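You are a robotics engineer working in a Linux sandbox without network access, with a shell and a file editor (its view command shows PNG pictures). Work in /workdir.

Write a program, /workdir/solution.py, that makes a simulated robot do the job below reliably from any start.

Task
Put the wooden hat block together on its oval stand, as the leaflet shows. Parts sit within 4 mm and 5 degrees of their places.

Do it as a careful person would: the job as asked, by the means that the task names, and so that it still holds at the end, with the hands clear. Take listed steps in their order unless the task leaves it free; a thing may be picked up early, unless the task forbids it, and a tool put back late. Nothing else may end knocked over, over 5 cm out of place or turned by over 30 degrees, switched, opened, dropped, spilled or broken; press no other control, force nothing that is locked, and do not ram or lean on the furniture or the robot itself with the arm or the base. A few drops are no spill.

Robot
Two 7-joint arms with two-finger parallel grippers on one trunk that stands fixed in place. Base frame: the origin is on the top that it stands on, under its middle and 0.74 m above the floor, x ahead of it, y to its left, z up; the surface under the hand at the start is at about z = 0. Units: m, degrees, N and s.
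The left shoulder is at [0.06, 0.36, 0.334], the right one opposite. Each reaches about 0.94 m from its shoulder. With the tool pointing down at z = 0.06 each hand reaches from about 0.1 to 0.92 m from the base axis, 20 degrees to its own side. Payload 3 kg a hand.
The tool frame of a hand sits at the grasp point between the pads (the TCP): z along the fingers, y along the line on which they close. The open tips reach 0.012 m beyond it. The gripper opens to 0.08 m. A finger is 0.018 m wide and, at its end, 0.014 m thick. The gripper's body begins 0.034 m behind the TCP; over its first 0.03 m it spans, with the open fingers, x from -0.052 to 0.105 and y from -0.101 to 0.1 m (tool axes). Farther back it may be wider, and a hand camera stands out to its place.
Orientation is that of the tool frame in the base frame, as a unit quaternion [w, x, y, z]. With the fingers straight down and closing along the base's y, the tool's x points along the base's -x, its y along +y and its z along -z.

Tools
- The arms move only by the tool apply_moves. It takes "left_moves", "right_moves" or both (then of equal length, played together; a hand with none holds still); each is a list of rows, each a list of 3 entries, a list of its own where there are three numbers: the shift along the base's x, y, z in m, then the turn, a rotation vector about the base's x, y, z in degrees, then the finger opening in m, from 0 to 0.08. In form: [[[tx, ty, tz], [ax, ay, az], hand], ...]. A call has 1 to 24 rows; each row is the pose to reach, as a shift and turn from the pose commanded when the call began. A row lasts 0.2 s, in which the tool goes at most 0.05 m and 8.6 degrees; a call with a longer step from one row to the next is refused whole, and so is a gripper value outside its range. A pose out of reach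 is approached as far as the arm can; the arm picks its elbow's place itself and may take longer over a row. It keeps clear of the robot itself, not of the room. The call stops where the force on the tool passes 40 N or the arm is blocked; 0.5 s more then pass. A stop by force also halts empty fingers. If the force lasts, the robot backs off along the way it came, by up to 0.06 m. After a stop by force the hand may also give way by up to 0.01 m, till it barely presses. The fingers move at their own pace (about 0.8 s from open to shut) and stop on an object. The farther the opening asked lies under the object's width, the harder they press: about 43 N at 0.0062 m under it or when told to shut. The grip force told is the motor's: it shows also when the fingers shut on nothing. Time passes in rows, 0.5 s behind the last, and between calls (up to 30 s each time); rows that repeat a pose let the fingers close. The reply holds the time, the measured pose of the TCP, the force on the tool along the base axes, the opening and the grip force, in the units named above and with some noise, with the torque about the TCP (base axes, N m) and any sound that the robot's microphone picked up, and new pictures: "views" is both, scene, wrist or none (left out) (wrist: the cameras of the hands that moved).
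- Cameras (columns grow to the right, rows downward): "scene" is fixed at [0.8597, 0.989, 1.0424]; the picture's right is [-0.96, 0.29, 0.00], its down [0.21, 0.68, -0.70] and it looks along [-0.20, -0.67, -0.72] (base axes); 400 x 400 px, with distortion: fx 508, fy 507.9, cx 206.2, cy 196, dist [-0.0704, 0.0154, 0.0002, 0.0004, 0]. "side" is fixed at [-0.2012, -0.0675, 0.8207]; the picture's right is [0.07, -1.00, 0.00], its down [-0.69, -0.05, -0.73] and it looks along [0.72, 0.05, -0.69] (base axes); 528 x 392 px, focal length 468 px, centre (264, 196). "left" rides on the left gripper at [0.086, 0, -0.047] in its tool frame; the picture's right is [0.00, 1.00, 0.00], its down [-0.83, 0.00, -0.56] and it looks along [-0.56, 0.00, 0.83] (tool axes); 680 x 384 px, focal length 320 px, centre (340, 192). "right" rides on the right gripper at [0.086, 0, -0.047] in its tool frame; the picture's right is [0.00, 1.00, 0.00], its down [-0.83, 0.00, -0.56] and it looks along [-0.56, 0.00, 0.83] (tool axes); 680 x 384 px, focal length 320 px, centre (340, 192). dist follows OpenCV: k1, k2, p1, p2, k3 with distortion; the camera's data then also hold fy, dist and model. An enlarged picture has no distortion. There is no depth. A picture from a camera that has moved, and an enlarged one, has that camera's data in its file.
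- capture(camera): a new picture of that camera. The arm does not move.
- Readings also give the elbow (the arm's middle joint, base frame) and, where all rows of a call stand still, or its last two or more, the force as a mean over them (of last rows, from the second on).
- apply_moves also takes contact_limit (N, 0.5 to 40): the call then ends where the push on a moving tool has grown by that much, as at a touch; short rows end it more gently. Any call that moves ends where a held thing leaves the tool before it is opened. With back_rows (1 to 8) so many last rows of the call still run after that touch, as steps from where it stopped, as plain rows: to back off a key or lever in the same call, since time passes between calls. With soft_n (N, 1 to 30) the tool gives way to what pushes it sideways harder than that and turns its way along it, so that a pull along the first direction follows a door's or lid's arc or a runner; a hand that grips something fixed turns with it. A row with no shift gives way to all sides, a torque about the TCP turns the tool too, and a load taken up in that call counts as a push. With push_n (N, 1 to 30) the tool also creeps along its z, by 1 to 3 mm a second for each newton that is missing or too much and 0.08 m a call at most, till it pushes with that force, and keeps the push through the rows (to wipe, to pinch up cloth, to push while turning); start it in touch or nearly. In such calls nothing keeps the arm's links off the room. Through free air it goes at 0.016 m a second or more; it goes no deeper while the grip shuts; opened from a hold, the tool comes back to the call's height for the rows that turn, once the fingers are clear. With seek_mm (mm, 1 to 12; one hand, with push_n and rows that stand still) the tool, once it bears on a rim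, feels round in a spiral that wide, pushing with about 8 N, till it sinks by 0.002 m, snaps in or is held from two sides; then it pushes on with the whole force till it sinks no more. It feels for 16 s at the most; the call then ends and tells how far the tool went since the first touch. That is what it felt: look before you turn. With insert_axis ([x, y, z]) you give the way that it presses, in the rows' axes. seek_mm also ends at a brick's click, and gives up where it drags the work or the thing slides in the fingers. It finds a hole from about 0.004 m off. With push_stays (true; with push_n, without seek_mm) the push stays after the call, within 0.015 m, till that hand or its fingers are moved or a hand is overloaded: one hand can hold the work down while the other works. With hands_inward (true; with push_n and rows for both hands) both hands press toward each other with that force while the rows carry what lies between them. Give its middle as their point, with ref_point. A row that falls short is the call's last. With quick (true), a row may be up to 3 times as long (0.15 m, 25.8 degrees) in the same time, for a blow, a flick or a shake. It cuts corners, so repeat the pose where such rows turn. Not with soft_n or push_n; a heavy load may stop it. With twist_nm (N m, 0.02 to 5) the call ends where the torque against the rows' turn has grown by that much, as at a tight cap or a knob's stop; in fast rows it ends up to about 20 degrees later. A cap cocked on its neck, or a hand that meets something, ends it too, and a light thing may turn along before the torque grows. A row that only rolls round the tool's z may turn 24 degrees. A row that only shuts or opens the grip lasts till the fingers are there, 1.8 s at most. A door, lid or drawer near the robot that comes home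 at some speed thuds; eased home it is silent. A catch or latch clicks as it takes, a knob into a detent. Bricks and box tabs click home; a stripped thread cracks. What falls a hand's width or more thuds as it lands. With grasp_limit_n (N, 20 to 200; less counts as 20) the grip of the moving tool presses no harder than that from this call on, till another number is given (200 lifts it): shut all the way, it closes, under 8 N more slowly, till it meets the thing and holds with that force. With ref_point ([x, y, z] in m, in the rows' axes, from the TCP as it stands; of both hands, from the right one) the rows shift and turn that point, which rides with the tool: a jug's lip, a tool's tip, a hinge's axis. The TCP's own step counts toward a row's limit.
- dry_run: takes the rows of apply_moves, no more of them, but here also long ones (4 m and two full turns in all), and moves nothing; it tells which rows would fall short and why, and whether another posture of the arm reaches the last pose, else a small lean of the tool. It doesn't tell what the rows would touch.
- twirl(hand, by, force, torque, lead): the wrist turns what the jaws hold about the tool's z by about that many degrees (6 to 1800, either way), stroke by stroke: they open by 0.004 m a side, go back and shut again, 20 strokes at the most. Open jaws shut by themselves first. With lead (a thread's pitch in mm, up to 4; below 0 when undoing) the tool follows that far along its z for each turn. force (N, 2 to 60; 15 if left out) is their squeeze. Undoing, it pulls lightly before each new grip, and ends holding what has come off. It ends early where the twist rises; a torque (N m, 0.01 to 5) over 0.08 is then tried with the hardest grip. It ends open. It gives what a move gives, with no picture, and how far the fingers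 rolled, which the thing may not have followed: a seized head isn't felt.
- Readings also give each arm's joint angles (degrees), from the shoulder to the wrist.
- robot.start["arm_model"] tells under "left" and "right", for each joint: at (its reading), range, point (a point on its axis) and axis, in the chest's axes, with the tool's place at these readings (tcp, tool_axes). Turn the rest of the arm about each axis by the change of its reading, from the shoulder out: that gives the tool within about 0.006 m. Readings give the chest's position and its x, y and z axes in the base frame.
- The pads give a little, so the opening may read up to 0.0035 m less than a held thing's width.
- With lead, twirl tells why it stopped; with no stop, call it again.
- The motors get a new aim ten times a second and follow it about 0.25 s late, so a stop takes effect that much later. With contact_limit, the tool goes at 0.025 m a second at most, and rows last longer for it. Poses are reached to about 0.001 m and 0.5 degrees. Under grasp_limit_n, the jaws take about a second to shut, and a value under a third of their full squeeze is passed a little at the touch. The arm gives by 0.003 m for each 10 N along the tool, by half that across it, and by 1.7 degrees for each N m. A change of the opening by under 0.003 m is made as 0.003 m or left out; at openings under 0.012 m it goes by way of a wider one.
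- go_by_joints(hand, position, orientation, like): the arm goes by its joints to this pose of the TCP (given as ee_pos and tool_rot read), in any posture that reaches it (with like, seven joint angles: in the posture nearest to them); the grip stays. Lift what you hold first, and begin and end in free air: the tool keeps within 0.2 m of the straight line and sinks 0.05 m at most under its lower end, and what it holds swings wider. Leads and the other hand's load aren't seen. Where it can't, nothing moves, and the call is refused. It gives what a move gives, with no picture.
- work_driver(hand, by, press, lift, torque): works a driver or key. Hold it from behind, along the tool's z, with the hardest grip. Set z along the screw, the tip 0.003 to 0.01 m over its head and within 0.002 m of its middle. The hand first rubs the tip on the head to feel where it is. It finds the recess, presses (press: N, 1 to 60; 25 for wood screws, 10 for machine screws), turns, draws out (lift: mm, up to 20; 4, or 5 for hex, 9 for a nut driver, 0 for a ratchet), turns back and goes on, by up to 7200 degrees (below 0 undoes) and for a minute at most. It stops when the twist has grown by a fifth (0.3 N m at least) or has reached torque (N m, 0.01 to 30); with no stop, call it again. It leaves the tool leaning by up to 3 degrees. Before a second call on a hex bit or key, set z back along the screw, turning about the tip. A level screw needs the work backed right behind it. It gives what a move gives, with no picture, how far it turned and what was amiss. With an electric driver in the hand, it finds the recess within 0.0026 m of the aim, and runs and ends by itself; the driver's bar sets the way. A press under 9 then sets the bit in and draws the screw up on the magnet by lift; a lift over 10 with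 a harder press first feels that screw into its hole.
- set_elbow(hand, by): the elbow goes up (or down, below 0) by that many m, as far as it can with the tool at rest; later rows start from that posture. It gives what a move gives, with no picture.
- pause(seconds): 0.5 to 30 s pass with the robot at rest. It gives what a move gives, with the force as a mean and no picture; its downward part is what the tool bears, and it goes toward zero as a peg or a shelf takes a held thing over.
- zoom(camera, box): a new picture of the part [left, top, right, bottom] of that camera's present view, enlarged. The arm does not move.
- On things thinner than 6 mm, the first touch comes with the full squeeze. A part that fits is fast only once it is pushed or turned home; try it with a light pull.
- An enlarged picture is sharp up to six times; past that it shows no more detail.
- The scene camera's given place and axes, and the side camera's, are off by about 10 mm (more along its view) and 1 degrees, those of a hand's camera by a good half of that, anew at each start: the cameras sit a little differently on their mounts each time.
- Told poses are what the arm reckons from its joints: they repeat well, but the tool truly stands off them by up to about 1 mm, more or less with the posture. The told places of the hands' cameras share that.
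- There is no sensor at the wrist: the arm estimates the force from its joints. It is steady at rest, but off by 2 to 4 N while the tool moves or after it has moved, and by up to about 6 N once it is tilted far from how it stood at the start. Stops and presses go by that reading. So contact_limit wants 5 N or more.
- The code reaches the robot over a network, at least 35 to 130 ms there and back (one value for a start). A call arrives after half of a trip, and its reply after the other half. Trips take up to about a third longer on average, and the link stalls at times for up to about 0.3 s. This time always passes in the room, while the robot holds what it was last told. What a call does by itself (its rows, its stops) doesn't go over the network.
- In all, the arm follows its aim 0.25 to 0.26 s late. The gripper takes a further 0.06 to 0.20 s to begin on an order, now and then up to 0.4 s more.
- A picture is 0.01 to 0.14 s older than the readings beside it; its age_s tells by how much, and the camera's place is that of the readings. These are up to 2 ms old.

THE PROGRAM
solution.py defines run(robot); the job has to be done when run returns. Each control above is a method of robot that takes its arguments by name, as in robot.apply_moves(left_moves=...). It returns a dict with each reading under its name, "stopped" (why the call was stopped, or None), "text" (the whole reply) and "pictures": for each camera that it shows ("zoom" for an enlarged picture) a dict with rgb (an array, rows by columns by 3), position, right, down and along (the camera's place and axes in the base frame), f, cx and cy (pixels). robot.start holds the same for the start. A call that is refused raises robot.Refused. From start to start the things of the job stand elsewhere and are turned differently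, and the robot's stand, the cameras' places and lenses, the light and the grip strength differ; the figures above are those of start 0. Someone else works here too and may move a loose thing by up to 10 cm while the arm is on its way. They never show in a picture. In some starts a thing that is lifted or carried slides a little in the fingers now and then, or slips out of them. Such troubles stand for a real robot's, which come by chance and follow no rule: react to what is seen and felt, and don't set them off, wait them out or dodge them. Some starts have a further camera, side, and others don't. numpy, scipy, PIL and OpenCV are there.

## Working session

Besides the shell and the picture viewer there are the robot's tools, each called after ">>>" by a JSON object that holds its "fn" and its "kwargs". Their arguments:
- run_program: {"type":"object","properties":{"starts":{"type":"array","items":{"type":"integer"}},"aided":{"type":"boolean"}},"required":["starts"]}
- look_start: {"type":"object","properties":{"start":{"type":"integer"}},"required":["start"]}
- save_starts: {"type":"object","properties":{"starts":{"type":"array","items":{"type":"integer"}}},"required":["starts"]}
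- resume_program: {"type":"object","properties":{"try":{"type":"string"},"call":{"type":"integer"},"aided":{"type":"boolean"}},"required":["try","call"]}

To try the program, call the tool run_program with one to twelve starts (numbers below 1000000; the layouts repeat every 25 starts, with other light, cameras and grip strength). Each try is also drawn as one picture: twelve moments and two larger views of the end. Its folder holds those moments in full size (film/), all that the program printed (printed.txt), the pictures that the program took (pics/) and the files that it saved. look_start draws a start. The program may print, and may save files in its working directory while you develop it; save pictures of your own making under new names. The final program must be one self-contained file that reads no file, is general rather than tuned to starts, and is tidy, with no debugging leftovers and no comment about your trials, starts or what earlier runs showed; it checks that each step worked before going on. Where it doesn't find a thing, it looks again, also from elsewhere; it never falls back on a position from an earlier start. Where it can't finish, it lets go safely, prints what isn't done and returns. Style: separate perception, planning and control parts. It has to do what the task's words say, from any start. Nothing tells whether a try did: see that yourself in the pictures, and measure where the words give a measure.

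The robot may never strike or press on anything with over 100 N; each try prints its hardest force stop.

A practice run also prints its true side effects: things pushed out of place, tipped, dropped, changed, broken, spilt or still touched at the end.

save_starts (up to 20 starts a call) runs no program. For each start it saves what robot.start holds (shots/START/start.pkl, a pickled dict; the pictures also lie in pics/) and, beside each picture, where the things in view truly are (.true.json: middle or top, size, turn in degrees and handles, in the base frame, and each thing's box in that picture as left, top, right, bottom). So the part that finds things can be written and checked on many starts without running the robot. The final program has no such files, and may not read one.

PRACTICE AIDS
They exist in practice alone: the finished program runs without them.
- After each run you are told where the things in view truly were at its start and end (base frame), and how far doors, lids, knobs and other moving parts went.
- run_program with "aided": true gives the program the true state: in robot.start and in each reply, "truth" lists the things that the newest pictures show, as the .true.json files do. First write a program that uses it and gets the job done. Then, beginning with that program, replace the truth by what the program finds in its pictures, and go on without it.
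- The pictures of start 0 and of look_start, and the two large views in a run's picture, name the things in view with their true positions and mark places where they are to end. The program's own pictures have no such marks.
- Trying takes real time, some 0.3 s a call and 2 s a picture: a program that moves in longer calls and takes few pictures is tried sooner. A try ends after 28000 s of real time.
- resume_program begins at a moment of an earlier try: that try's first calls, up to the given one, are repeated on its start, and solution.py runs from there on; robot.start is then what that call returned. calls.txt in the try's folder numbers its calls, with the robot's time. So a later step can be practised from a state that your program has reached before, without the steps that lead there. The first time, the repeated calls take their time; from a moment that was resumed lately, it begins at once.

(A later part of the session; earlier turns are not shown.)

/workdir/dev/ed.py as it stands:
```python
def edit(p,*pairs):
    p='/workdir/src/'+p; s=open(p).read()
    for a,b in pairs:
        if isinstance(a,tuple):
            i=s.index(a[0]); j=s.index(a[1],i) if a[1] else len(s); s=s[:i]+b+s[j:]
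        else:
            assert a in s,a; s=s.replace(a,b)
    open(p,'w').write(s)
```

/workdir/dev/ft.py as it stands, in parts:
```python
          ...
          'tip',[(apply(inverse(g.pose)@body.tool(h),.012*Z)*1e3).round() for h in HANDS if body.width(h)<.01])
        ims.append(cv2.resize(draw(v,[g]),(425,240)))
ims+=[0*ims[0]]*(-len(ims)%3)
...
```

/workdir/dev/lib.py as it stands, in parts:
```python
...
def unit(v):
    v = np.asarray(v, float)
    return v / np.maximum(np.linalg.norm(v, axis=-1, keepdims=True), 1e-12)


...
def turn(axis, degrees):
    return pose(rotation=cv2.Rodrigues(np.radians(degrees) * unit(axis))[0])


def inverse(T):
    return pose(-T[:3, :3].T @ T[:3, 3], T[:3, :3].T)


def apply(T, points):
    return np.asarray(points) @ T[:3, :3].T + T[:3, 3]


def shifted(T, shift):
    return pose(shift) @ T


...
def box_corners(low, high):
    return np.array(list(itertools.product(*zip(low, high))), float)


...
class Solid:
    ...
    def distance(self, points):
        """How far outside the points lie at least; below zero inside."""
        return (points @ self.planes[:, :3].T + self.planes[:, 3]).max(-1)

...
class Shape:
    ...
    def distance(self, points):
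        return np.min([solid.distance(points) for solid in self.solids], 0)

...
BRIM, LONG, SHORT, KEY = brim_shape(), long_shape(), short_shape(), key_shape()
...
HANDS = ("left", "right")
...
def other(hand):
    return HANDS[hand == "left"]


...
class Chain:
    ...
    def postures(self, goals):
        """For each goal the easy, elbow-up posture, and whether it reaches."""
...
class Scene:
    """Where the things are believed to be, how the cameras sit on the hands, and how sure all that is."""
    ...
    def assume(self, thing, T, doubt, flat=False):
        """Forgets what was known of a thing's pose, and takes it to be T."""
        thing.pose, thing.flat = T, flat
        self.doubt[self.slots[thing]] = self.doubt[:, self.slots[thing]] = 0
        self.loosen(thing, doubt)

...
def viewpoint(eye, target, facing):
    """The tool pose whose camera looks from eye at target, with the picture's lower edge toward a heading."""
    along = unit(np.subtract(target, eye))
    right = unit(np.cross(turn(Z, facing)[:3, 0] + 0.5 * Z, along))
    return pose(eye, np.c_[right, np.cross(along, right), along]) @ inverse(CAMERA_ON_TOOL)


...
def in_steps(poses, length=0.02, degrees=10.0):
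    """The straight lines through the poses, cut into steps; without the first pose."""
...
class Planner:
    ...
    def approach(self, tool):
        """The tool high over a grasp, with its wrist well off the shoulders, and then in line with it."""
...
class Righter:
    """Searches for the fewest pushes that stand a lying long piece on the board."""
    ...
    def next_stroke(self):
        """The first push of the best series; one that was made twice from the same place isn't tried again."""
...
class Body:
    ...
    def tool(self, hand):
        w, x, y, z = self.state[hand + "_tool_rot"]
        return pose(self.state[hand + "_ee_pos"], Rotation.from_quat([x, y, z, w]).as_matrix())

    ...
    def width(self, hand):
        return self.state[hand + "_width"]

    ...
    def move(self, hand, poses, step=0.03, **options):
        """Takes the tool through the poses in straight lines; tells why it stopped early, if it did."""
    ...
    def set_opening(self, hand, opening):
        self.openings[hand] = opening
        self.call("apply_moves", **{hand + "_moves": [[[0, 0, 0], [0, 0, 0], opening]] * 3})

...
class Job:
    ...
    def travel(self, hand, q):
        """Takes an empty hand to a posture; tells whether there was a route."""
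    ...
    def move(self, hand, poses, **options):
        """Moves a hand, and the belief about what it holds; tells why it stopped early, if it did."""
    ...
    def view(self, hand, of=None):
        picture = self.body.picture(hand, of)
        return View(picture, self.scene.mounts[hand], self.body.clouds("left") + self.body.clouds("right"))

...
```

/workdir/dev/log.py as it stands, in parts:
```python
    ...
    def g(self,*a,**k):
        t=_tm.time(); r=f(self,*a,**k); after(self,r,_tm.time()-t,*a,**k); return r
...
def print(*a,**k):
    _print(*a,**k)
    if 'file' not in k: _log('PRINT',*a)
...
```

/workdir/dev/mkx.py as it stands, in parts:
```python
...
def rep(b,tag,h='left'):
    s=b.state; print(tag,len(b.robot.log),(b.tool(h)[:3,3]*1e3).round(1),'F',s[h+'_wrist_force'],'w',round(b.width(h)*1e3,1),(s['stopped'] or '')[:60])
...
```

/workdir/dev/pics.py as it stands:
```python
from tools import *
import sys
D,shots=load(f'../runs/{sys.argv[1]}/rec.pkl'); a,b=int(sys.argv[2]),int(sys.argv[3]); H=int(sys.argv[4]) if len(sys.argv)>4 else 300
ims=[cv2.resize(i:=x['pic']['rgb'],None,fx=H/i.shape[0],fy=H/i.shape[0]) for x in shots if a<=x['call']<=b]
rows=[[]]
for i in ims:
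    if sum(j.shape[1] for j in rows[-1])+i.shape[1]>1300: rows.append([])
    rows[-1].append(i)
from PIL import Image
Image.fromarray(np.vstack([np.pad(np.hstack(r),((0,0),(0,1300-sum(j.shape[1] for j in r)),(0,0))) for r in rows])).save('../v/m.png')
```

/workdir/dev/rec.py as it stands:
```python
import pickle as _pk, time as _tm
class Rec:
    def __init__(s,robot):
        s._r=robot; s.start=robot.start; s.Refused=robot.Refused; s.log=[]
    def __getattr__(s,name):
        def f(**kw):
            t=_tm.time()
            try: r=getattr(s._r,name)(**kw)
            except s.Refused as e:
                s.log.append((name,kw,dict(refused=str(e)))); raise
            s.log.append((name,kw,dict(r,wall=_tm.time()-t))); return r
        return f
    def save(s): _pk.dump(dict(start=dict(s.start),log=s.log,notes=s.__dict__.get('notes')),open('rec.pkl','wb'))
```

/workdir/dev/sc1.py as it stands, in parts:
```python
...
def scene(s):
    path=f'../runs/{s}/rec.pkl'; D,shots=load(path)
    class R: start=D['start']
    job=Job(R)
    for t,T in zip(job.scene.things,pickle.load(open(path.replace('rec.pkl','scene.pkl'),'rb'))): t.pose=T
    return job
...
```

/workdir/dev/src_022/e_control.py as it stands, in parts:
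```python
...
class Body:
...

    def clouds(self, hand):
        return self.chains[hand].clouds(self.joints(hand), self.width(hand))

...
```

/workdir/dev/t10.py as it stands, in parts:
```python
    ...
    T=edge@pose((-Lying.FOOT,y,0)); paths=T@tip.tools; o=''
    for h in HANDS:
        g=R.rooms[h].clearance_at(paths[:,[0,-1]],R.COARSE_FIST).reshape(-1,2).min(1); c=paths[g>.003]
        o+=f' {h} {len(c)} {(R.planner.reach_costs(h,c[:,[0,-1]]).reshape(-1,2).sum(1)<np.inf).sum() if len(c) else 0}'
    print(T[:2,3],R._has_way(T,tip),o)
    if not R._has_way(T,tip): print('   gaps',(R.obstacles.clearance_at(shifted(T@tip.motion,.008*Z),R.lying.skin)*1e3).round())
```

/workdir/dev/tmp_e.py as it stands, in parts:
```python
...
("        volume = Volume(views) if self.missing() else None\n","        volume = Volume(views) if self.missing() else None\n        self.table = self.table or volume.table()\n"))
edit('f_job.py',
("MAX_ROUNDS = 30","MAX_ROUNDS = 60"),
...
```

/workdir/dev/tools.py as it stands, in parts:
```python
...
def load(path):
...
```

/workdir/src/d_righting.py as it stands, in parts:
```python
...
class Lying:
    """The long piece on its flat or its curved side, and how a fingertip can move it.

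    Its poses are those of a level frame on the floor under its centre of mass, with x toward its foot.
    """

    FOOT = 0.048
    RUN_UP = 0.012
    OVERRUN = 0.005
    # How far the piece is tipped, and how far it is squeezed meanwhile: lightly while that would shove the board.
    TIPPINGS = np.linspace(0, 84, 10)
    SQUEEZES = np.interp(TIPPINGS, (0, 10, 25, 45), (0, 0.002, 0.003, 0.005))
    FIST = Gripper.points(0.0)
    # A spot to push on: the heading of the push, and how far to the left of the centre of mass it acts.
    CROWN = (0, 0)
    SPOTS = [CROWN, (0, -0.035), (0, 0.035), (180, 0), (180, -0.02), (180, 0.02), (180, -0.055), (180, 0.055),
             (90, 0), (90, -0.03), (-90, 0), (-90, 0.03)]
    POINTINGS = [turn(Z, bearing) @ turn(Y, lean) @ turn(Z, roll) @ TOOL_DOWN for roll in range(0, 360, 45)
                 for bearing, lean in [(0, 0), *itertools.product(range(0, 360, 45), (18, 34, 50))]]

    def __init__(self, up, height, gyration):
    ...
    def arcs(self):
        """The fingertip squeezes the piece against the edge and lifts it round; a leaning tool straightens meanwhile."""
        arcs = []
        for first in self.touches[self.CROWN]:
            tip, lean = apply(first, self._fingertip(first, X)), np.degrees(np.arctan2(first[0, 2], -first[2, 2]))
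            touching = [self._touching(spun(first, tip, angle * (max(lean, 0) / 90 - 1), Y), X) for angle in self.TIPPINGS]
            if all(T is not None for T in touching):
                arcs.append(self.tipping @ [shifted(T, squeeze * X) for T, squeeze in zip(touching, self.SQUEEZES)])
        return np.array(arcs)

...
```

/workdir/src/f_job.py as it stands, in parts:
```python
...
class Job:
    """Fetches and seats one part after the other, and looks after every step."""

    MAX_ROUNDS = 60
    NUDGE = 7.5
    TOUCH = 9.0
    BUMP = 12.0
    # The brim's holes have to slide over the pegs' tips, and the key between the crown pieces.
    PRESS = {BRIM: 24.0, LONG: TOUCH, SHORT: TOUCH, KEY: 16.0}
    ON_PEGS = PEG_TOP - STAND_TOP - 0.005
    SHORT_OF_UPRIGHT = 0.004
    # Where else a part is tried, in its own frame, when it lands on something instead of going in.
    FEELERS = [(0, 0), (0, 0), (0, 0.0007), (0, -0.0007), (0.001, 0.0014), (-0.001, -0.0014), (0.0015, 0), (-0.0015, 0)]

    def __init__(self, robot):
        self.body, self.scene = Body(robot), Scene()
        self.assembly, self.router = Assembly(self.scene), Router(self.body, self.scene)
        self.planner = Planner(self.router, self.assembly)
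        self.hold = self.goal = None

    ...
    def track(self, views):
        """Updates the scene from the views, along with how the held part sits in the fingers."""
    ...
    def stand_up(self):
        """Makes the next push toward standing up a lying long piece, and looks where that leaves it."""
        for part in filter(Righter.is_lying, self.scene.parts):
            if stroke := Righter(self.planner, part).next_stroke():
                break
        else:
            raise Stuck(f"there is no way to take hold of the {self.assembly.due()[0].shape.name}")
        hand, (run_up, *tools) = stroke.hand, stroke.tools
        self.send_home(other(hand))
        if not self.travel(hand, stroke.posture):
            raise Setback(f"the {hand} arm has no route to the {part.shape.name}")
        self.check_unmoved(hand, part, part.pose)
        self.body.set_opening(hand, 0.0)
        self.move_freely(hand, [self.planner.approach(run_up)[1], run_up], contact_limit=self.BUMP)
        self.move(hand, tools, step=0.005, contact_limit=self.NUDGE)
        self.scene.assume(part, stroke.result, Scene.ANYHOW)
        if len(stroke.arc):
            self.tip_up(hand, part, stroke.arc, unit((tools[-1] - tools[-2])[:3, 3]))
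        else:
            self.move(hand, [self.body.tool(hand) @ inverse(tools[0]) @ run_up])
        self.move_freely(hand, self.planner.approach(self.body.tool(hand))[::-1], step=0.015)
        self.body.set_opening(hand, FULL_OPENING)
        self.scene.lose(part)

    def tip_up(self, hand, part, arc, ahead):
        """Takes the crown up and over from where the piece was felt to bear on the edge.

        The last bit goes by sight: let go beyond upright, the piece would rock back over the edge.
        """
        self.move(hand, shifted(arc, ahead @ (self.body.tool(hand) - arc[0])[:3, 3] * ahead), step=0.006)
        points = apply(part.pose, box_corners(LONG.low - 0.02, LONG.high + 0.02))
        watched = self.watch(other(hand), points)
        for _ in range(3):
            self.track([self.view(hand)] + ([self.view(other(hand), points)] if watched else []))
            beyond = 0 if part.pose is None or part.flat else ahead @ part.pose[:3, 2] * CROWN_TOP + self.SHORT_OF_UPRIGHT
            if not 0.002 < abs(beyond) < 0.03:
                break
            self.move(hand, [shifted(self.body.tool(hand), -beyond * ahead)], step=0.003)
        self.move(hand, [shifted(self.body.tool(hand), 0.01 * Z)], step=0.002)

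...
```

```bash
cd /workdir/dev; export OMP_NUM_THREADS=1 OPENBLAS_NUM_THREADS=1; sed -n '1,3p;253,258p' ../runs/026_start12/calls.txt | cut -c1-150; wc -l ../runs/026_start12/calls.txt; cat mkx.py | head -14 | tail -11
```

```text
1 2.2 s go_by_joints
2 4.6 s go_by_joints
3 7.1 s go_by_joints
253 621.3 s go_by_joints
254 621.4 s capture
255 623.9 s apply_moves
256 632.4 s apply_moves
257 634.2 s apply_moves
258 638.9 s apply_moves
265 ../runs/026_start12/calls.txt
run_,call,expf=sys.argv[1],int(sys.argv[2]),sys.argv[3]
cache=f'../runs/{run_}/x{call}.pkl'
if not os.path.exists(cache):
    D,shots=load(f'../runs/{run_}/rec.pkl'); job=job_at(run_,call); sc=job.scene
    if sc.missing():
        for m in sc.mounts.values(): sc.assume(m,m.pose,spread(.0005,.05))
        sc.search([View(x['pic'],sc.mounts[x['cam']],x['clouds']) for x in shots if x['call']<=call][-8:])
    st={k:v for k,v in D['start'].items() if k!='pictures'}
    st['pictures']={h:{**D['start']['pictures'][h],'rgb':np.broadcast_to(np.uint8(0),(384,680,3)).copy()[:,:,:0]} for h in HANDS}
    st['table']=Volume([View(x['pic'],sc.mounts[x['cam']],x['clouds']) for x in shots[:8]]).table().corners
    pickle.dump((st,[t.pose for t in sc.things],[m.pose for m in sc.mounts.values()]),open(cache,'wb'))
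```

```bash
cd /workdir/dev; export OMP_NUM_THREADS=1 OPENBLAS_NUM_THREADS=1; python - <<'E'
import pickle
st,_,_=pickle.load(open('../runs/019_start12/x124.pkl','rb'))
D=pickle.load(open('../runs/026_start12/rec.pkl','rb'))
c,n,poses,mounts,e=[x for x in D['notes'] if x[0]<=130][-1]
pickle.dump((st,poses,mounts),open('../runs/026_start12/x254.pkl','wb')); print(c)
E
cat > x3.py <<'E'
def exp(job,b,part):
    s=Righter(job.planner,part).next_stroke(); h=s.hand; print(h,len(s.arc),s.tools[0,:3,:3].round(2).tolist())
    run_up,*tools=s.tools
    pts=apply(part.pose,box_corners((-.09,-.06,-.06),(.09,.06,.13)))
    pts=np.vstack([pts,pts+.09*Z])
    job.travel(h,s.posture); b.set_opening(h,0.0)
    b.move(h,[job.planner.approach(run_up)[1],run_up],contact_limit=12)
    q=b.chains['right'].postures(viewpoint((.33,.14,.24),(.34,.44,.05),90))[0][0]
    print(job.travel('right',q))
    look=lambda: job.view(other(h),pts)
    ahead=unit((tools[-1]-tools[-2])[:3,3])
    b.move(h,tools,step=.005,contact_limit=7.5); rep(b,'felt',h)
    offset=ahead@(b.tool(h)-s.arc[0])[:3,3]; print(offset)
    look()
    arc=shifted(s.arc,offset*ahead)
    for i in range(0,10,2):
        b.move(h,arc[i:i+2],step=.006); rep(b,'arc',h); look()
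    b.move(h,job.planner.approach(b.tool(h))[::-1],step=.015)
E
python mkx.py 026_start12 254 x3.py >/dev/null
```

```text
130
```

>>> {"fn": "resume_program", "kwargs": {"try": "026_start12", "call": 254}}

```text
start 12: the program ran to its end; ended at 664 s after 16 calls; force stops 1, the hardest at 40 N; side effects: none; picture: runs/027_start12/film.png
truly, at the start (base frame, m): oval block stand middle [0.524, 0.081, 0.03], turned 89.0 degrees; brim half middle [0.521, -0.128, 0.026], turned -91.0 degrees; brim half middle [0.564, -0.331, 0.026], turned -78.0 degrees; long crown piece middle [0.357, 0.396, 0.061], turned -133.0 degrees; long crown piece middle [0.485, 0.392, 0.063], turned -90.0 degrees; short crown piece middle [0.65, 0.281, 0.063], turned 168.0 degrees; short crown piece middle [0.618, 0.355, 0.063], turned 86.0 degrees; key piece middle [0.649, 0.484, 0.073], turned 140.0 degrees; hat board middle [0.524, 0.081, 0.006], turned 89.0 degrees
truly, at the end (base frame, m): oval block stand middle [0.525, 0.081, 0.03], turned 89.0 degrees; brim half middle [0.524, 0.014, 0.042], turned -91.0 degrees; brim half middle [0.527, 0.148, 0.042], turned 89.0 degrees; long crown piece middle [0.311, 0.444, 0.025], turned -91.0 degrees; long crown piece middle [0.576, 0.079, 0.079], turned -91.0 degrees; short crown piece middle [0.651, 0.281, 0.063], turned 168.0 degrees; short crown piece middle [0.619, 0.354, 0.063], turned 86.0 degrees; key piece middle [0.651, 0.484, 0.073], turned 140.0 degrees; leaflet middle [0.21, 0.027, 0.133], turned 83.0 degrees; hat board middle [0.525, 0.081, 0.006], turned 89.0 degrees
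left 10 [[-0.73, -0.69, -0.02], [-0.56, 0.61, -0.56], [0.4, -0.4, -0.83]]
True
felt 4 [257.4 454.1  23.4] F [-6.2, -1.5, 2.2] w 0.0 
0.003710130075873623
arc 6 [261.1 452.8  40.1] F [-10.0, -3.7, 0.7] w 0.0 
arc 8 [272.6 452.8  72.2] F [-21.8, -6.0, 10.4] w 0.0 
arc 10 [281.6 452.8  82.9] F [-0.9, -0.5, -0.2] w 0.0 stopped in row 4 (left hand): the force on the tool passed i
arc 12 [323.7 453.7 111.7] F [-1.4, -1.4, -0.3] w 0.0 
arc 14 [356.1 452.5 123.7] F [0.1, -0.9, 0.5] w 0.0
```

```bash
cd /workdir/dev; export OMP_NUM_THREADS=1; python ft.py 027_start12 026_start12 254
```

```text
share 0.79 theta 2 long axis [ 0.03 -1.    0.  ] edge in piece [  0. -13.   0.] low -1 tip [array([ -6., -15., 117.])]
share 0.90 theta 9 long axis [ 0.01 -1.   -0.01] edge in piece [  1. -14.   2.] low -1 tip [array([ -2., -14., 117.])]
share 0.95 theta 29 long axis [-0.01 -1.   -0.02] edge in piece [  3. -13.   3.] low -3 tip [array([  1., -18., 117.])]
share 0.86 theta -1 long axis [ 0. -1.  0.] edge in piece [ -1. -14. -10.] low -0 tip [array([-2., 48., 83.])]
share 0.77 theta -1 long axis [-0.   -1.    0.01] edge in piece [ -2. -15. -10.] low -0 tip [array([-4., 76., 40.])]
share 0.73 theta -1 long axis [-0. -1.  0.] edge in piece [ -1. -14. -10.] low -0 tip [array([-4., 88.,  8.])]
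```

View /workdir/v/m.png

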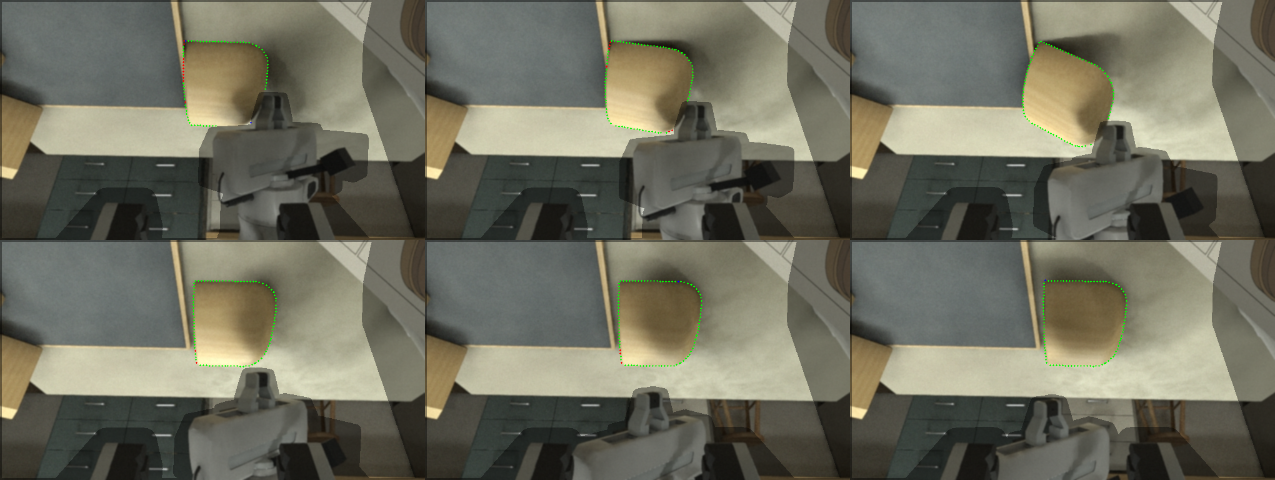

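```bash
cd /workdir/dev; export OMP_NUM_THREADS=1 OPENBLAS_NUM_THREADS=1; python - <<'E'
from ed import edit
edit('d_righting.py',
('''    # How far the piece is tipped, and how far it is squeezed meanwhile: lightly while that would shove the board.
    TIPPINGS = np.linspace(0, 84, 10)
    SQUEEZES = np.interp(TIPPINGS, (0, 10, 25, 45), (0, 0.002, 0.003, 0.005))
''','''    TIPPINGS = np.linspace(0, 84, 13)
'''),
('''self.tipping @ [shifted(T, squeeze * X) for T, squeeze in zip(touching, self.SQUEEZES)])''','''self.tipping @ touching)'''))
edit('e_control.py',
('''    def clouds(self, hand):''','''    def force(self, hand):
        return np.array(self.state[hand + "_wrist_force"])

    def clouds(self, hand):'''))
edit('f_job.py',
('''        self.move(hand, tools, step=0.005, contact_limit=self.NUDGE)
''','''        self.move(hand, tools, step=0.005, contact_limit=self.TOUCH if len(stroke.arc) else self.SHOVE)
'''),
('''    NUDGE = 7.5
''',''),
('''    BUMP = 12.0
''','''    BUMP = 12.0
    SHOVE = 15.0
    # The squeeze on a piece as it is tipped up: light while it would shove the board.
    SQUEEZES = np.interp(Lying.TIPPINGS, (15, 45), (8, 13))
    GIVE = 0.00014
'''),
('''        self.move(hand, shifted(arc, ahead @ (self.body.tool(hand) - arc[0])[:3, 3] * ahead), step=0.006)
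''','''        inward = np.outer(np.cos(np.radians(Lying.TIPPINGS)), ahead) - np.outer(np.sin(np.radians(Lying.TIPPINGS)), Z)
        for i, squeeze in enumerate(self.SQUEEZES[1:]):
            depth = inward[i] @ (self.body.tool(hand) - arc[i])[:3, 3]
            depth += self.GIVE * (squeeze + inward[i] @ self.body.force(hand))
            if depth > 0.012 or self.move(hand, [shifted(arc[i + 1], depth * inward[i + 1])], step=0.006):
                return
'''))
E
python build.py rec.py log.py
cat > x3.py <<'E'
def exp(job,b,part):
    s=Righter(job.planner,part).next_stroke(); h=s.hand
    run_up,*tools=s.tools
    pts=apply(part.pose,box_corners((-.09,-.06,-.06),(.09,.06,.13)))
    pts=np.vstack([pts,pts+.09*Z])
    job.travel(h,s.posture); b.set_opening(h,0.0)
    b.move(h,[job.planner.approach(run_up)[1],run_up],contact_limit=12)
    q=b.chains['right'].postures(viewpoint((.33,.14,.24),(.34,.44,.05),90))[0][0]
    job.travel('right',q)
    look=lambda: job.view(other(h),pts)
    ahead=unit((tools[-1]-tools[-2])[:3,3])
    b.move(h,tools,step=.005,contact_limit=9); rep(b,'felt',h)
    arc=s.arc
    inward = np.outer(np.cos(np.radians(Lying.TIPPINGS)), ahead) - np.outer(np.sin(np.radians(Lying.TIPPINGS)), Z)
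    for i, squeeze in enumerate(job.SQUEEZES[1:]):
        depth = inward[i] @ (b.tool(h) - arc[i])[:3, 3]; f=-inward[i] @ b.force(h); print(i,'%.1f %.0fN;'%(depth*1e3,f),end=' ')
        depth += job.GIVE * (squeeze -f)
        if depth > 0.012 or b.move(h, [shifted(arc[i + 1], depth * inward[i + 1])], step=0.006): break
        if i in (3,4,5,6,8,11): look()
    b.move(h,[shifted(b.tool(h),.01*Z)],step=.002)
    b.move(h,job.planner.approach(b.tool(h))[::-1],step=.015)
E
python mkx.py 026_start12 254 x3.py >/dev/null
```

```text
(no output)
```

>>> {"fn": "resume_program", "kwargs": {"try": "026_start12", "call": 254}}

```text
start 12: the program ran to its end; ended at 667 s after 18 calls; force stops 1, the hardest at 40 N; side effects: none; picture: runs/028_start12/film.png
truly, at the start (base frame, m): oval block stand middle [0.524, 0.081, 0.03], turned 89.0 degrees; brim half middle [0.521, -0.128, 0.026], turned -91.0 degrees; brim half middle [0.564, -0.331, 0.026], turned -78.0 degrees; long crown piece middle [0.357, 0.396, 0.061], turned -133.0 degrees; long crown piece middle [0.485, 0.392, 0.063], turned -90.0 degrees; short crown piece middle [0.65, 0.281, 0.063], turned 168.0 degrees; short crown piece middle [0.618, 0.355, 0.063], turned 86.0 degrees; key piece middle [0.649, 0.484, 0.073], turned 140.0 degrees; hat board middle [0.524, 0.081, 0.006], turned 89.0 degrees
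truly, at the end (base frame, m): oval block stand middle [0.525, 0.081, 0.03], turned 89.0 degrees; brim half middle [0.524, 0.014, 0.042], turned -91.0 degrees; brim half middle [0.526, 0.148, 0.042], turned 89.0 degrees; long crown piece middle [0.314, 0.448, 0.025], turned -92.0 degrees; long crown piece middle [0.576, 0.079, 0.079], turned -91.0 degrees; short crown piece middle [0.651, 0.281, 0.063], turned 168.0 degrees; short crown piece middle [0.619, 0.355, 0.063], turned 86.0 degrees; key piece middle [0.65, 0.484, 0.073], turned 140.0 degrees; leaflet middle [0.21, 0.027, 0.133], turned 83.0 degrees; hat board middle [0.525, 0.081, 0.006], turned 89.0 degrees
felt 4 [257.5 453.4  23.7] F [-6.6, -1.7, 1.6] w 0.0 
0 3.8 7N; 1 3.4 7N; 2 3.0 7N; 3 2.7 11N; 4 2.4 11N; 5 2.4 11N; 6 2.2 14N; 7 1.9 17N;
```

```bash
cd /workdir/dev; export OMP_NUM_THREADS=1; python ft.py 028_start12 026_start12 254
```

```text
share 0.93 theta 28 long axis [-0.01 -1.   -0.01] edge in piece [  4. -12.   3.] low -3 tip [array([  1., -17., 117.])]
share 0.96 theta 35 long axis [-0.02 -1.   -0.03] edge in piece [  4. -12.   3.] low -4 tip [array([  1., -20., 116.])]
share 0.90 theta 43 long axis [-0.01 -1.   -0.03] edge in piece [  4. -13.   2.] low -2 tip [array([  0., -22., 114.])]
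share 0.96 theta 49 long axis [-0.03 -1.   -0.02] edge in piece [  4. -13.   2.] low -0 tip [array([  1., -23., 113.])]
```

```bash
cd /workdir/dev; export OMP_NUM_THREADS=1; grep '^#' ../runs/028_start12/log.txt | tail -8 | cut -c1-200; python - <<'E'
import pickle
D=pickle.load(open('../runs/028_start12/rec.pkl','rb'))
for n,k,r in D['log']:
    if n=='apply_moves' and r['stopped']: print(r['stopped']); print(r['left_joint angles'], r['left_torque'])
E
python pics.py 028_start12 0 100 360
```

```text
#7 t656 l 3r d[4.5, 0.1, 11.3] a[0.5, 0.1, -0.2] o0 clNone -> [265.8, 454.1, 60.0] F[-10.7, -3.3, 4.3] w0.0  
#8 t657 l 3r d[5.4, 0.0, 10.7] a[0.0, -0.1, 0.1] o0 clNone -> [271.2, 454.1, 71.0] F[-10.5, -5.2, 4.4] w0.0  
#10 t659 l 3r d[6.9, -0.1, 10.0] a[0.0, -0.0, 0.3] o0 clNone -> [278.3, 454.1, 81.1] F[-9.5, -6.0, 6.1] w0.0  
#12 t660 l 3r d[8.2, -0.2, 8.9] a[-0.1, 0.3, 0.2] o0 clNone -> [287.1, 453.6, 91.4] F[-10.8, -5.9, 9.0] w0.0  
#14 t661 l 2r d[8.2, 0.1, 7.2] a[-0.4, 0.1, -0.4] o0 clNone -> [295.1, 454.1, 98.6] F[-12.6, -7.7, 11.2] w0.0  
#16 t663 l 3r d[10.0, -0.5, 7.6] a[0.2, -0.2, -0.1] o0 clNone -> [304.6, 454.5, 106.0] F[0.0, -0.9, 0.0] w0.0 STOP stopped in row 3 (left hand): the force on the tool passed its limit a 
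#17 t664 l 5r d[0.0, 0.0, 10.0] a[0.0, 0.0, 0.0] o0 clNone -> [303.4, 454.5, 116.1] F[0.2, -1.0, 1.4] w0.0  
#18 t667 l 8r d[0.4, 33.5, 93.9] a[0.0, 0.0, 0.0] o0 clNone -> [304.2, 487.6, 210.3] F[-0.7, -0.8, 0.1] w0.0  
stopped in row 3 (left hand): the force on the tool passed its limit at 40 N (the readings are from after the stop); the commanded pose is now the measured one
[-37.8, -6.1, 4.0, 166.3, 38.9, 47.9, -23.5] [0.08, 0.03, -0.13]
```

View /workdir/v/m.png

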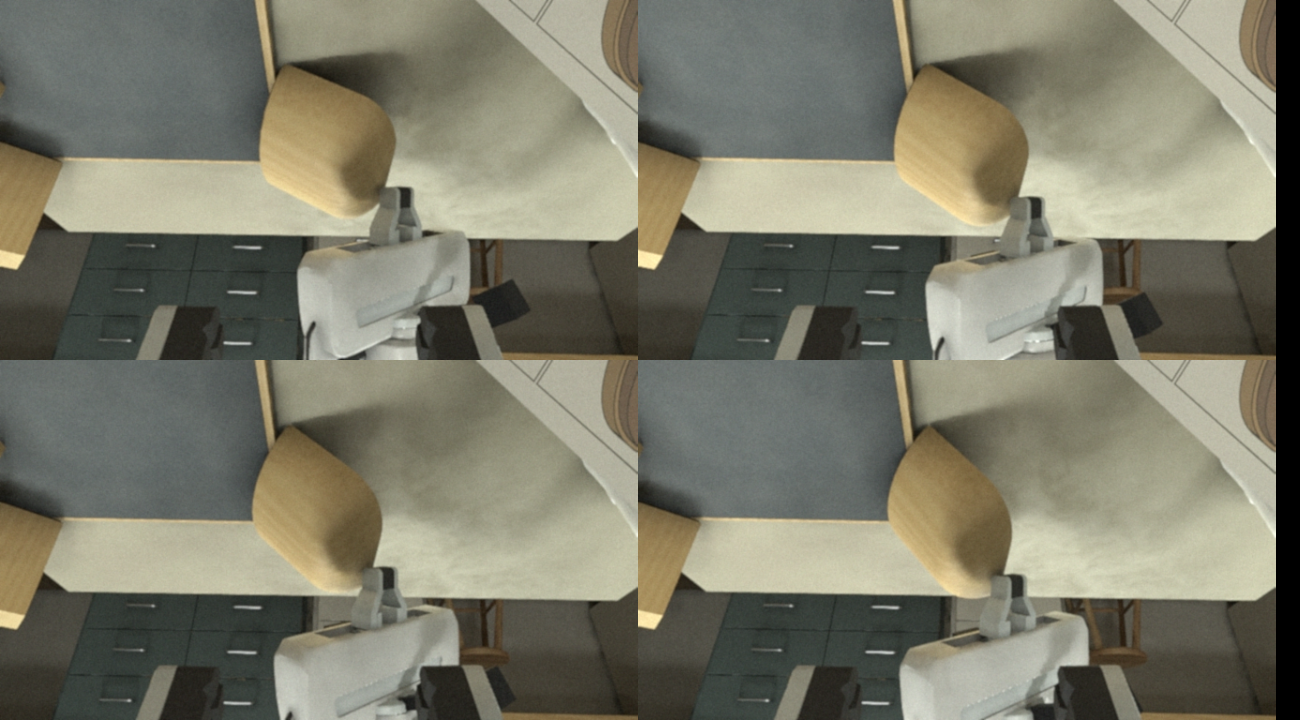

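```bash
cd /workdir/dev; export OMP_NUM_THREADS=1; python - <<'E'
s=open('ft.py').read()
s=s.replace("        ims.append(","""        for h in HANDS:
            if body.width(h)<.01:
                P=apply(inverse(g.pose)@body.tool(h),Lying.FIST); d=LONG.distance(P); i=d.argmin(); print('    contact',(P[i]*1e3).round(),'on tool',(Lying.FIST[i]*1e3).round(),'d %.1f'%(d[i]*1e3),'F',inverse(g.pose)[:3,:3]@body.force(h))
        ims.append(""")
open('ft.py','w').write(s)
E
python ft.py 028_start12 026_start12 254 | grep contact;  python ft.py 023_start8 022_start8 339 | grep contact | tail -8
```

```text
    contact [  4.  -7. 104.] on tool [ -9. -14.  12.] d 0.8 F [ 5.343 -0.95  11.278]
    contact [  4.  -8. 104.] on tool [ -9. -14.  12.] d 0.5 F [ 6.118 -0.335 11.222]
    contact [  3.  -9. 103.] on tool [ -9. -14.  12.] d -0.2 F [ 5.906 -0.678 14.039]
    contact [  4.  -9. 104.] on tool [ -9. -14.  12.] d 0.4 F [ 7.969 -1.971 16.616]
    contact [-5.  1. 98.] on tool [ 9. -6. 12.] d -2.8 F [-0.238  1.875  3.945]
    contact [ 4. -0. 98.] on tool [  9. -14.  12.] d -2.8 F [ 0.508  2.389 -0.535]
    contact [ 5. -4. 99.] on tool [  9. -14.  12.] d -3.1 F [1.967 2.349 0.79 ]
    contact [ 4. -5. 98.] on tool [  9. -14.  12.] d -4.1 F [0.885 1.798 3.631]
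    contact [ 5. -6. 99.] on tool [  9. -14.  12.] d -3.3 F [1.052 0.38  4.804]
    contact [  5.  -6. 100.] on tool [  9. -14.  12.] d -2.8 F [-0.889 -0.382  5.091]
    contact [  5.  -6. 101.] on tool [  9. -14.  12.] d -1.7 F [-0.217  2.824  6.198]
    contact [ 21. -16. 177.] on tool [  9. -14.  12.] d 73.5 F [ 0.888 -0.444 -1.106]
```

```bash
cd /workdir/dev; export OMP_NUM_THREADS=1 OPENBLAS_NUM_THREADS=1; python - <<'E'
from ed import edit
edit('f_job.py',
('np.interp(Lying.TIPPINGS, (15, 45), (8, 13))','np.interp(Lying.TIPPINGS, (15, 45), (7, 11))'),
(('        inward = np.outer(np.cos','        points = apply(part.pose, box_corners(LONG'),'''        along = np.cross(Z, ahead)
        axes = [np.array([along, turn(along, angle)[:3, :3] @ ahead]) for angle in Lying.TIPPINGS]
        for i, squeeze in enumerate(self.SQUEEZES[1:]):
            offset = axes[i] @ (self.body.tool(hand) - arc[i])[:3, 3]
            offset += self.GIVE * (axes[i] @ self.body.force(hand) + (0, squeeze))
            if np.abs(offset).max() > 0.015 or self.move(hand, [shifted(arc[i + 1], offset @ axes[i + 1])], step=0.006):
                return
'''))
E
python build.py rec.py log.py
cat > x3.py <<'E'
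def exp(job,b,part):
    s=Righter(job.planner,part).next_stroke(); h=s.hand
    run_up,*tools=s.tools
    job.travel(h,s.posture); b.set_opening(h,0.0)
    b.move(h,[job.planner.approach(run_up)[1],run_up],contact_limit=12)
    ahead=unit((tools[-1]-tools[-2])[:3,3])
    b.move(h,tools,step=.005,contact_limit=9)
    job.scene.assume(part,s.result,Scene.ANYHOW)
    job.tip_up(h,part,s.arc,ahead)
    b.move(h,job.planner.approach(b.tool(h))[::-1],step=.015)
E
python mkx.py 026_start12 254 x3.py >/dev/null
cat > arc.sh <<'E'
#!/bin/bash
grep '^#\|track' /workdir/runs/$1/log.txt | sed -n "$2,$3p" | sed 's/, /,/g; s/ t[0-9]* . [0-9]*r d.*->//; s/STOP.*/STOP/; s/ w0.0 *//; s/track.*|lo /lo /' | cut -c1-70 | tr '\n' ' '
E
```

```text
(no output)
```

>>> {"fn": "resume_program", "kwargs": {"try": "026_start12", "call": 254}}

```text
start 12: the program ran to its end; ended at 670 s after 20 calls; force stops 0; side effects: none; picture: runs/029_start12/film.png
truly, at the start (base frame, m): oval block stand middle [0.524, 0.081, 0.03], turned 89.0 degrees; brim half middle [0.521, -0.128, 0.026], turned -91.0 degrees; brim half middle [0.564, -0.331, 0.026], turned -78.0 degrees; long crown piece middle [0.357, 0.396, 0.061], turned -133.0 degrees; long crown piece middle [0.485, 0.392, 0.063], turned -90.0 degrees; short crown piece middle [0.65, 0.281, 0.063], turned 168.0 degrees; short crown piece middle [0.618, 0.355, 0.063], turned 86.0 degrees; key piece middle [0.649, 0.484, 0.073], turned 140.0 degrees; hat board middle [0.524, 0.081, 0.006], turned 89.0 degrees
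truly, at the end (base frame, m): oval block stand middle [0.525, 0.081, 0.03], turned 89.0 degrees; brim half middle [0.524, 0.014, 0.042], turned -91.0 degrees; brim half middle [0.526, 0.148, 0.042], turned 89.0 degrees; long crown piece middle [0.315, 0.446, 0.025], turned -91.0 degrees; long crown piece middle [0.576, 0.079, 0.079], turned -91.0 degrees; short crown piece middle [0.651, 0.281, 0.063], turned 168.0 degrees; short crown piece middle [0.619, 0.354, 0.063], turned 86.0 degrees; key piece middle [0.65, 0.484, 0.073], turned 140.0 degrees; hat board middle [0.525, 0.081, 0.006], turned 89.0 degrees; leaflet middle [0.21, 0.027, 0.133], turned 83.0 degrees
```

```bash
cd /workdir/dev; bash arc.sh 029_start12 3 30
```

```text
#3 [257.5,454.0,23.9] F[-5.6,-1.9,1.3] #4 [259.6,452.6,35.3] F[-7.5,-3.0,-0.3] #5 [262.7,452.6,48.5] F[-8.2,-0.8,1.3] #6 [265.6,452.6,60.0] F[-13.5,-1.2,4.3] #7 [270.9,452.7,70.7] F[-9.7,-2.3,4.1] #8 [278.5,452.4,82.0] F[-9.2,0.3,5.6] #9 [285.8,452.3,90.5] F[-9.3,-0.6,6.6] #10 [295.6,452.3,99.4] F[-9.7,-2.3,9.2] #11 [306.8,451.8,104.2] F[-0.5,-0.4,0.2] #12 [317.8,452.3,109.5] F[-0.4,-1.3,-0.1] #13 [328.9,451.4,114.0] F[-1.1,-1.4,0.1] #14 [339.7,450.7,117.8] F[-1.7,-1.0,0.2] #15 [352.8,450.9,119.2] F[-0.7,-1.1,-0.1] #16 swing r [0.48,0.27,0.26]   lo LOST|sh 54 89% 0.8 0.0|sh 98 81% 0.6 0.3| #19 [353.2,450.6,128.9] F[0.3,-1.1,-0.8] #20 [353.6,484.1,210.8] F[0.1,-0.8,0.6] 
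```

```bash
cd /workdir/dev; export OMP_NUM_THREADS=1 OPENBLAS_NUM_THREADS=1
cat > x3.py <<'E'
def exp(job,b,part):
    s=Righter(job.planner,part).next_stroke(); h=s.hand
    run_up,*tools=s.tools
    job.travel(h,s.posture); b.set_opening(h,0.0)
    b.move(h,[job.planner.approach(run_up)[1],run_up],contact_limit=12)
    for eye in ((.31,.2,.14),(.31,.18,.17),(.33,.14,.24)):
        q,ok=b.chains['right'].postures(viewpoint(eye,(.31,.44,.07),90))
        if ok[0] and job.travel('right',q[0]): print(eye); break
    ahead=unit((tools[-1]-tools[-2])[:3,3]); along=np.cross(Z,ahead)
    b.move(h,tools,step=.005,contact_limit=9)
    arc=list(s.arc[:7])+in_steps(s.arc[6:10],.0035); angles=np.r_[Lying.TIPPINGS[:7],np.linspace(42,63,len(arc)-6)[1:]]
    axes=[np.array([along,turn(along,a)[:3,:3]@ahead]) for a in angles]; lost=0
    for i in range(len(arc)-1):
        offset = axes[i] @ (b.tool(h) - arc[i])[:3, 3]; f=axes[i] @ b.force(h)
        if i>=6:
            print('%.0f'%angles[i],(offset*1e3).round(1),f.round(),'t%.1f'%(np.cross(*axes[i])@b.force(h)),end='; ')
            job.view('right',box_corners((.255,.44,0),(.385,.46,.125)))
            if f[1]>-2: break
        offset += job.GIVE * (f + (0, np.interp(angles[i],(15,45),(7,11))))
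        b.move(h, [shifted(arc[i + 1], offset @ axes[i + 1])], step=0.006)
E
python mkx.py 026_start12 254 x3.py >/dev/null
```

```text
(no output)
```

>>> {"fn": "resume_program", "kwargs": {"try": "026_start12", "call": 254}}

```text
start 12: the program ran to its end; ended at 668 s after 29 calls; force stops 0; side effects: none; picture: runs/030_start12/film.png
truly, at the start (base frame, m): oval block stand middle [0.524, 0.081, 0.03], turned 89.0 degrees; brim half middle [0.521, -0.128, 0.026], turned -91.0 degrees; brim half middle [0.564, -0.331, 0.026], turned -78.0 degrees; long crown piece middle [0.357, 0.396, 0.061], turned -133.0 degrees; long crown piece middle [0.485, 0.392, 0.063], turned -90.0 degrees; short crown piece middle [0.65, 0.281, 0.063], turned 168.0 degrees; short crown piece middle [0.618, 0.355, 0.063], turned 86.0 degrees; key piece middle [0.649, 0.484, 0.073], turned 140.0 degrees; hat board middle [0.524, 0.081, 0.006], turned 89.0 degrees
truly, at the end (base frame, m): oval block stand middle [0.525, 0.081, 0.03], turned 89.0 degrees; brim half middle [0.524, 0.014, 0.042], turned -91.0 degrees; brim half middle [0.526, 0.148, 0.042], turned 89.0 degrees; long crown piece middle [0.316, 0.446, 0.025], turned -90.0 degrees; long crown piece middle [0.576, 0.079, 0.079], turned -91.0 degrees; short crown piece middle [0.651, 0.281, 0.063], turned 168.0 degrees; short crown piece middle [0.619, 0.354, 0.063], turned 86.0 degrees; key piece middle [0.65, 0.484, 0.073], turned 140.0 degrees; leaflet middle [0.208, 0.027, 0.133], turned 84.0 degrees; hat board middle [0.525, 0.081, 0.006], turned 89.0 degrees
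(0.31, 0.2, 0.14)
42 [-1.8  1.9] [-1. -8.] t0.8; 44 [-2.   1.9] [ -1. -13.] t1.0; 46 [-1.7  1.6] [ -1. -10.] t1.8; 47 [-1.8  1.8] [ -0. -15.] t1.2; 49 [-1.8  1.7] [-2. -8.] t0.8; 51 [-1.7  1.5] [  0. -14.] t0.1; 52 [-2.   1.1] [  1. -13.] t0.3; 54 [-1.8  0.8] [  0. -10.] t0.8; 56 [-1.8  0.7] [ -2. -11.] t1.4; 58 [-2.3  3.7] [-0. -0.] t0.7;
```

```bash
cd /workdir/dev; python pics.py 030_start12 0 100 240
```

```text
(no output)
```

View /workdir/v/m.png

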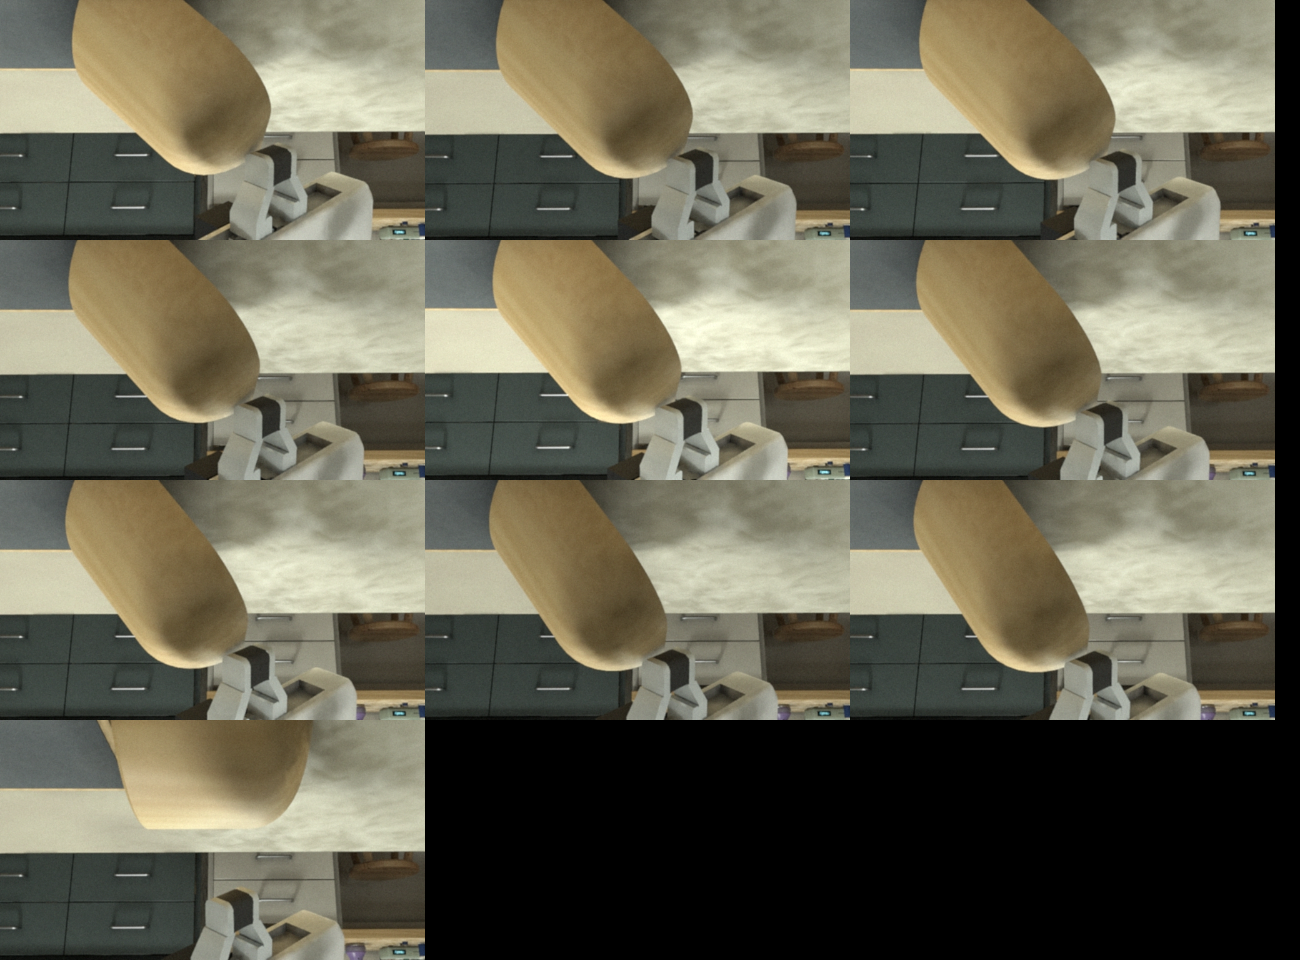

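```bash
cd /workdir/dev; export OMP_NUM_THREADS=1 OPENBLAS_NUM_THREADS=1
cat > x3.py <<'E'
def exp(job,b,part):
    job.SQUEEZES=0*job.SQUEEZES+5
    s=Righter(job.planner,part).next_stroke(); h=s.hand
    run_up,*tools=s.tools
    job.travel(h,s.posture); b.set_opening(h,0.0)
    b.move(h,[job.planner.approach(run_up)[1],run_up],contact_limit=12)
    ahead=unit((tools[-1]-tools[-2])[:3,3])
    b.move(h,tools,step=.005,contact_limit=9)
    job.scene.assume(part,s.result,Scene.ANYHOW)
    job.tip_up(h,part,s.arc,ahead)
    b.move(h,job.planner.approach(b.tool(h))[::-1],step=.015)
E
python mkx.py 026_start12 254 x3.py >/dev/null
```

```text
(no output)
```

>>> {"fn": "resume_program", "kwargs": {"try": "026_start12", "call": 254}}

```text
start 12: the program ran to its end; ended at 671 s after 20 calls; force stops 0; side effects: none; picture: runs/031_start12/film.png
truly, at the start (base frame, m): oval block stand middle [0.524, 0.081, 0.03], turned 89.0 degrees; brim half middle [0.521, -0.128, 0.026], turned -91.0 degrees; brim half middle [0.564, -0.331, 0.026], turned -78.0 degrees; long crown piece middle [0.357, 0.396, 0.061], turned -133.0 degrees; long crown piece middle [0.485, 0.392, 0.063], turned -90.0 degrees; short crown piece middle [0.65, 0.281, 0.063], turned 168.0 degrees; short crown piece middle [0.618, 0.355, 0.063], turned 86.0 degrees; key piece middle [0.649, 0.484, 0.073], turned 140.0 degrees; hat board middle [0.524, 0.081, 0.006], turned 89.0 degrees
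truly, at the end (base frame, m): oval block stand middle [0.525, 0.081, 0.03], turned 89.0 degrees; brim half middle [0.524, 0.014, 0.042], turned -91.0 degrees; brim half middle [0.526, 0.148, 0.042], turned 89.0 degrees; long crown piece middle [0.315, 0.447, 0.025], turned -89.0 degrees; long crown piece middle [0.576, 0.079, 0.079], turned -91.0 degrees; short crown piece middle [0.651, 0.281, 0.063], turned 168.0 degrees; short crown piece middle [0.619, 0.354, 0.063], turned 86.0 degrees; key piece middle [0.65, 0.484, 0.073], turned 140.0 degrees; hat board middle [0.525, 0.081, 0.006], turned 89.0 degrees; leaflet middle [0.21, 0.027, 0.133], turned 83.0 degrees
```

```bash
cd /workdir/dev; bash arc.sh 031_start12 3 30
```

```text
#3 [257.4,454.5,24.0] F[-6.1,-1.5,3.7] #4 [259.4,452.9,35.3] F[-7.2,-4.3,0.3] #5 [262.3,452.5,48.5] F[-6.2,-0.7,1.0] #6 [265.2,452.4,59.3] F[-8.7,-1.7,2.7] #7 [271.5,452.7,71.4] F[-6.6,-2.4,1.7] #8 [277.9,452.2,81.4] F[-4.4,0.3,2.0] #9 [286.5,452.4,91.2] F[-7.3,-1.2,5.7] #10 [295.1,452.1,99.1] F[-7.2,-1.6,5.8] #11 [304.9,452.1,106.9] F[-7.0,-0.4,7.2] #12 [315.9,451.5,112.4] F[-1.3,-1.6,-0.6] #13 [326.8,451.0,118.1] F[-1.4,-0.1,-0.7] #14 [339.6,451.1,122.5] F[-0.4,-0.4,0.6] #15 [351.3,451.1,125.0] F[0.1,-0.8,0.3] #16 swing r [0.48,0.27,0.26]   lo LOST|sh 56 89% 0.9 0.0|sh 101 79% 0.6 0.3| #19 [351.8,450.4,134.6] F[0.5,-0.6,1.0] #20 [352.1,484.5,210.1] F[0.3,-1.3,-0.1] 
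```

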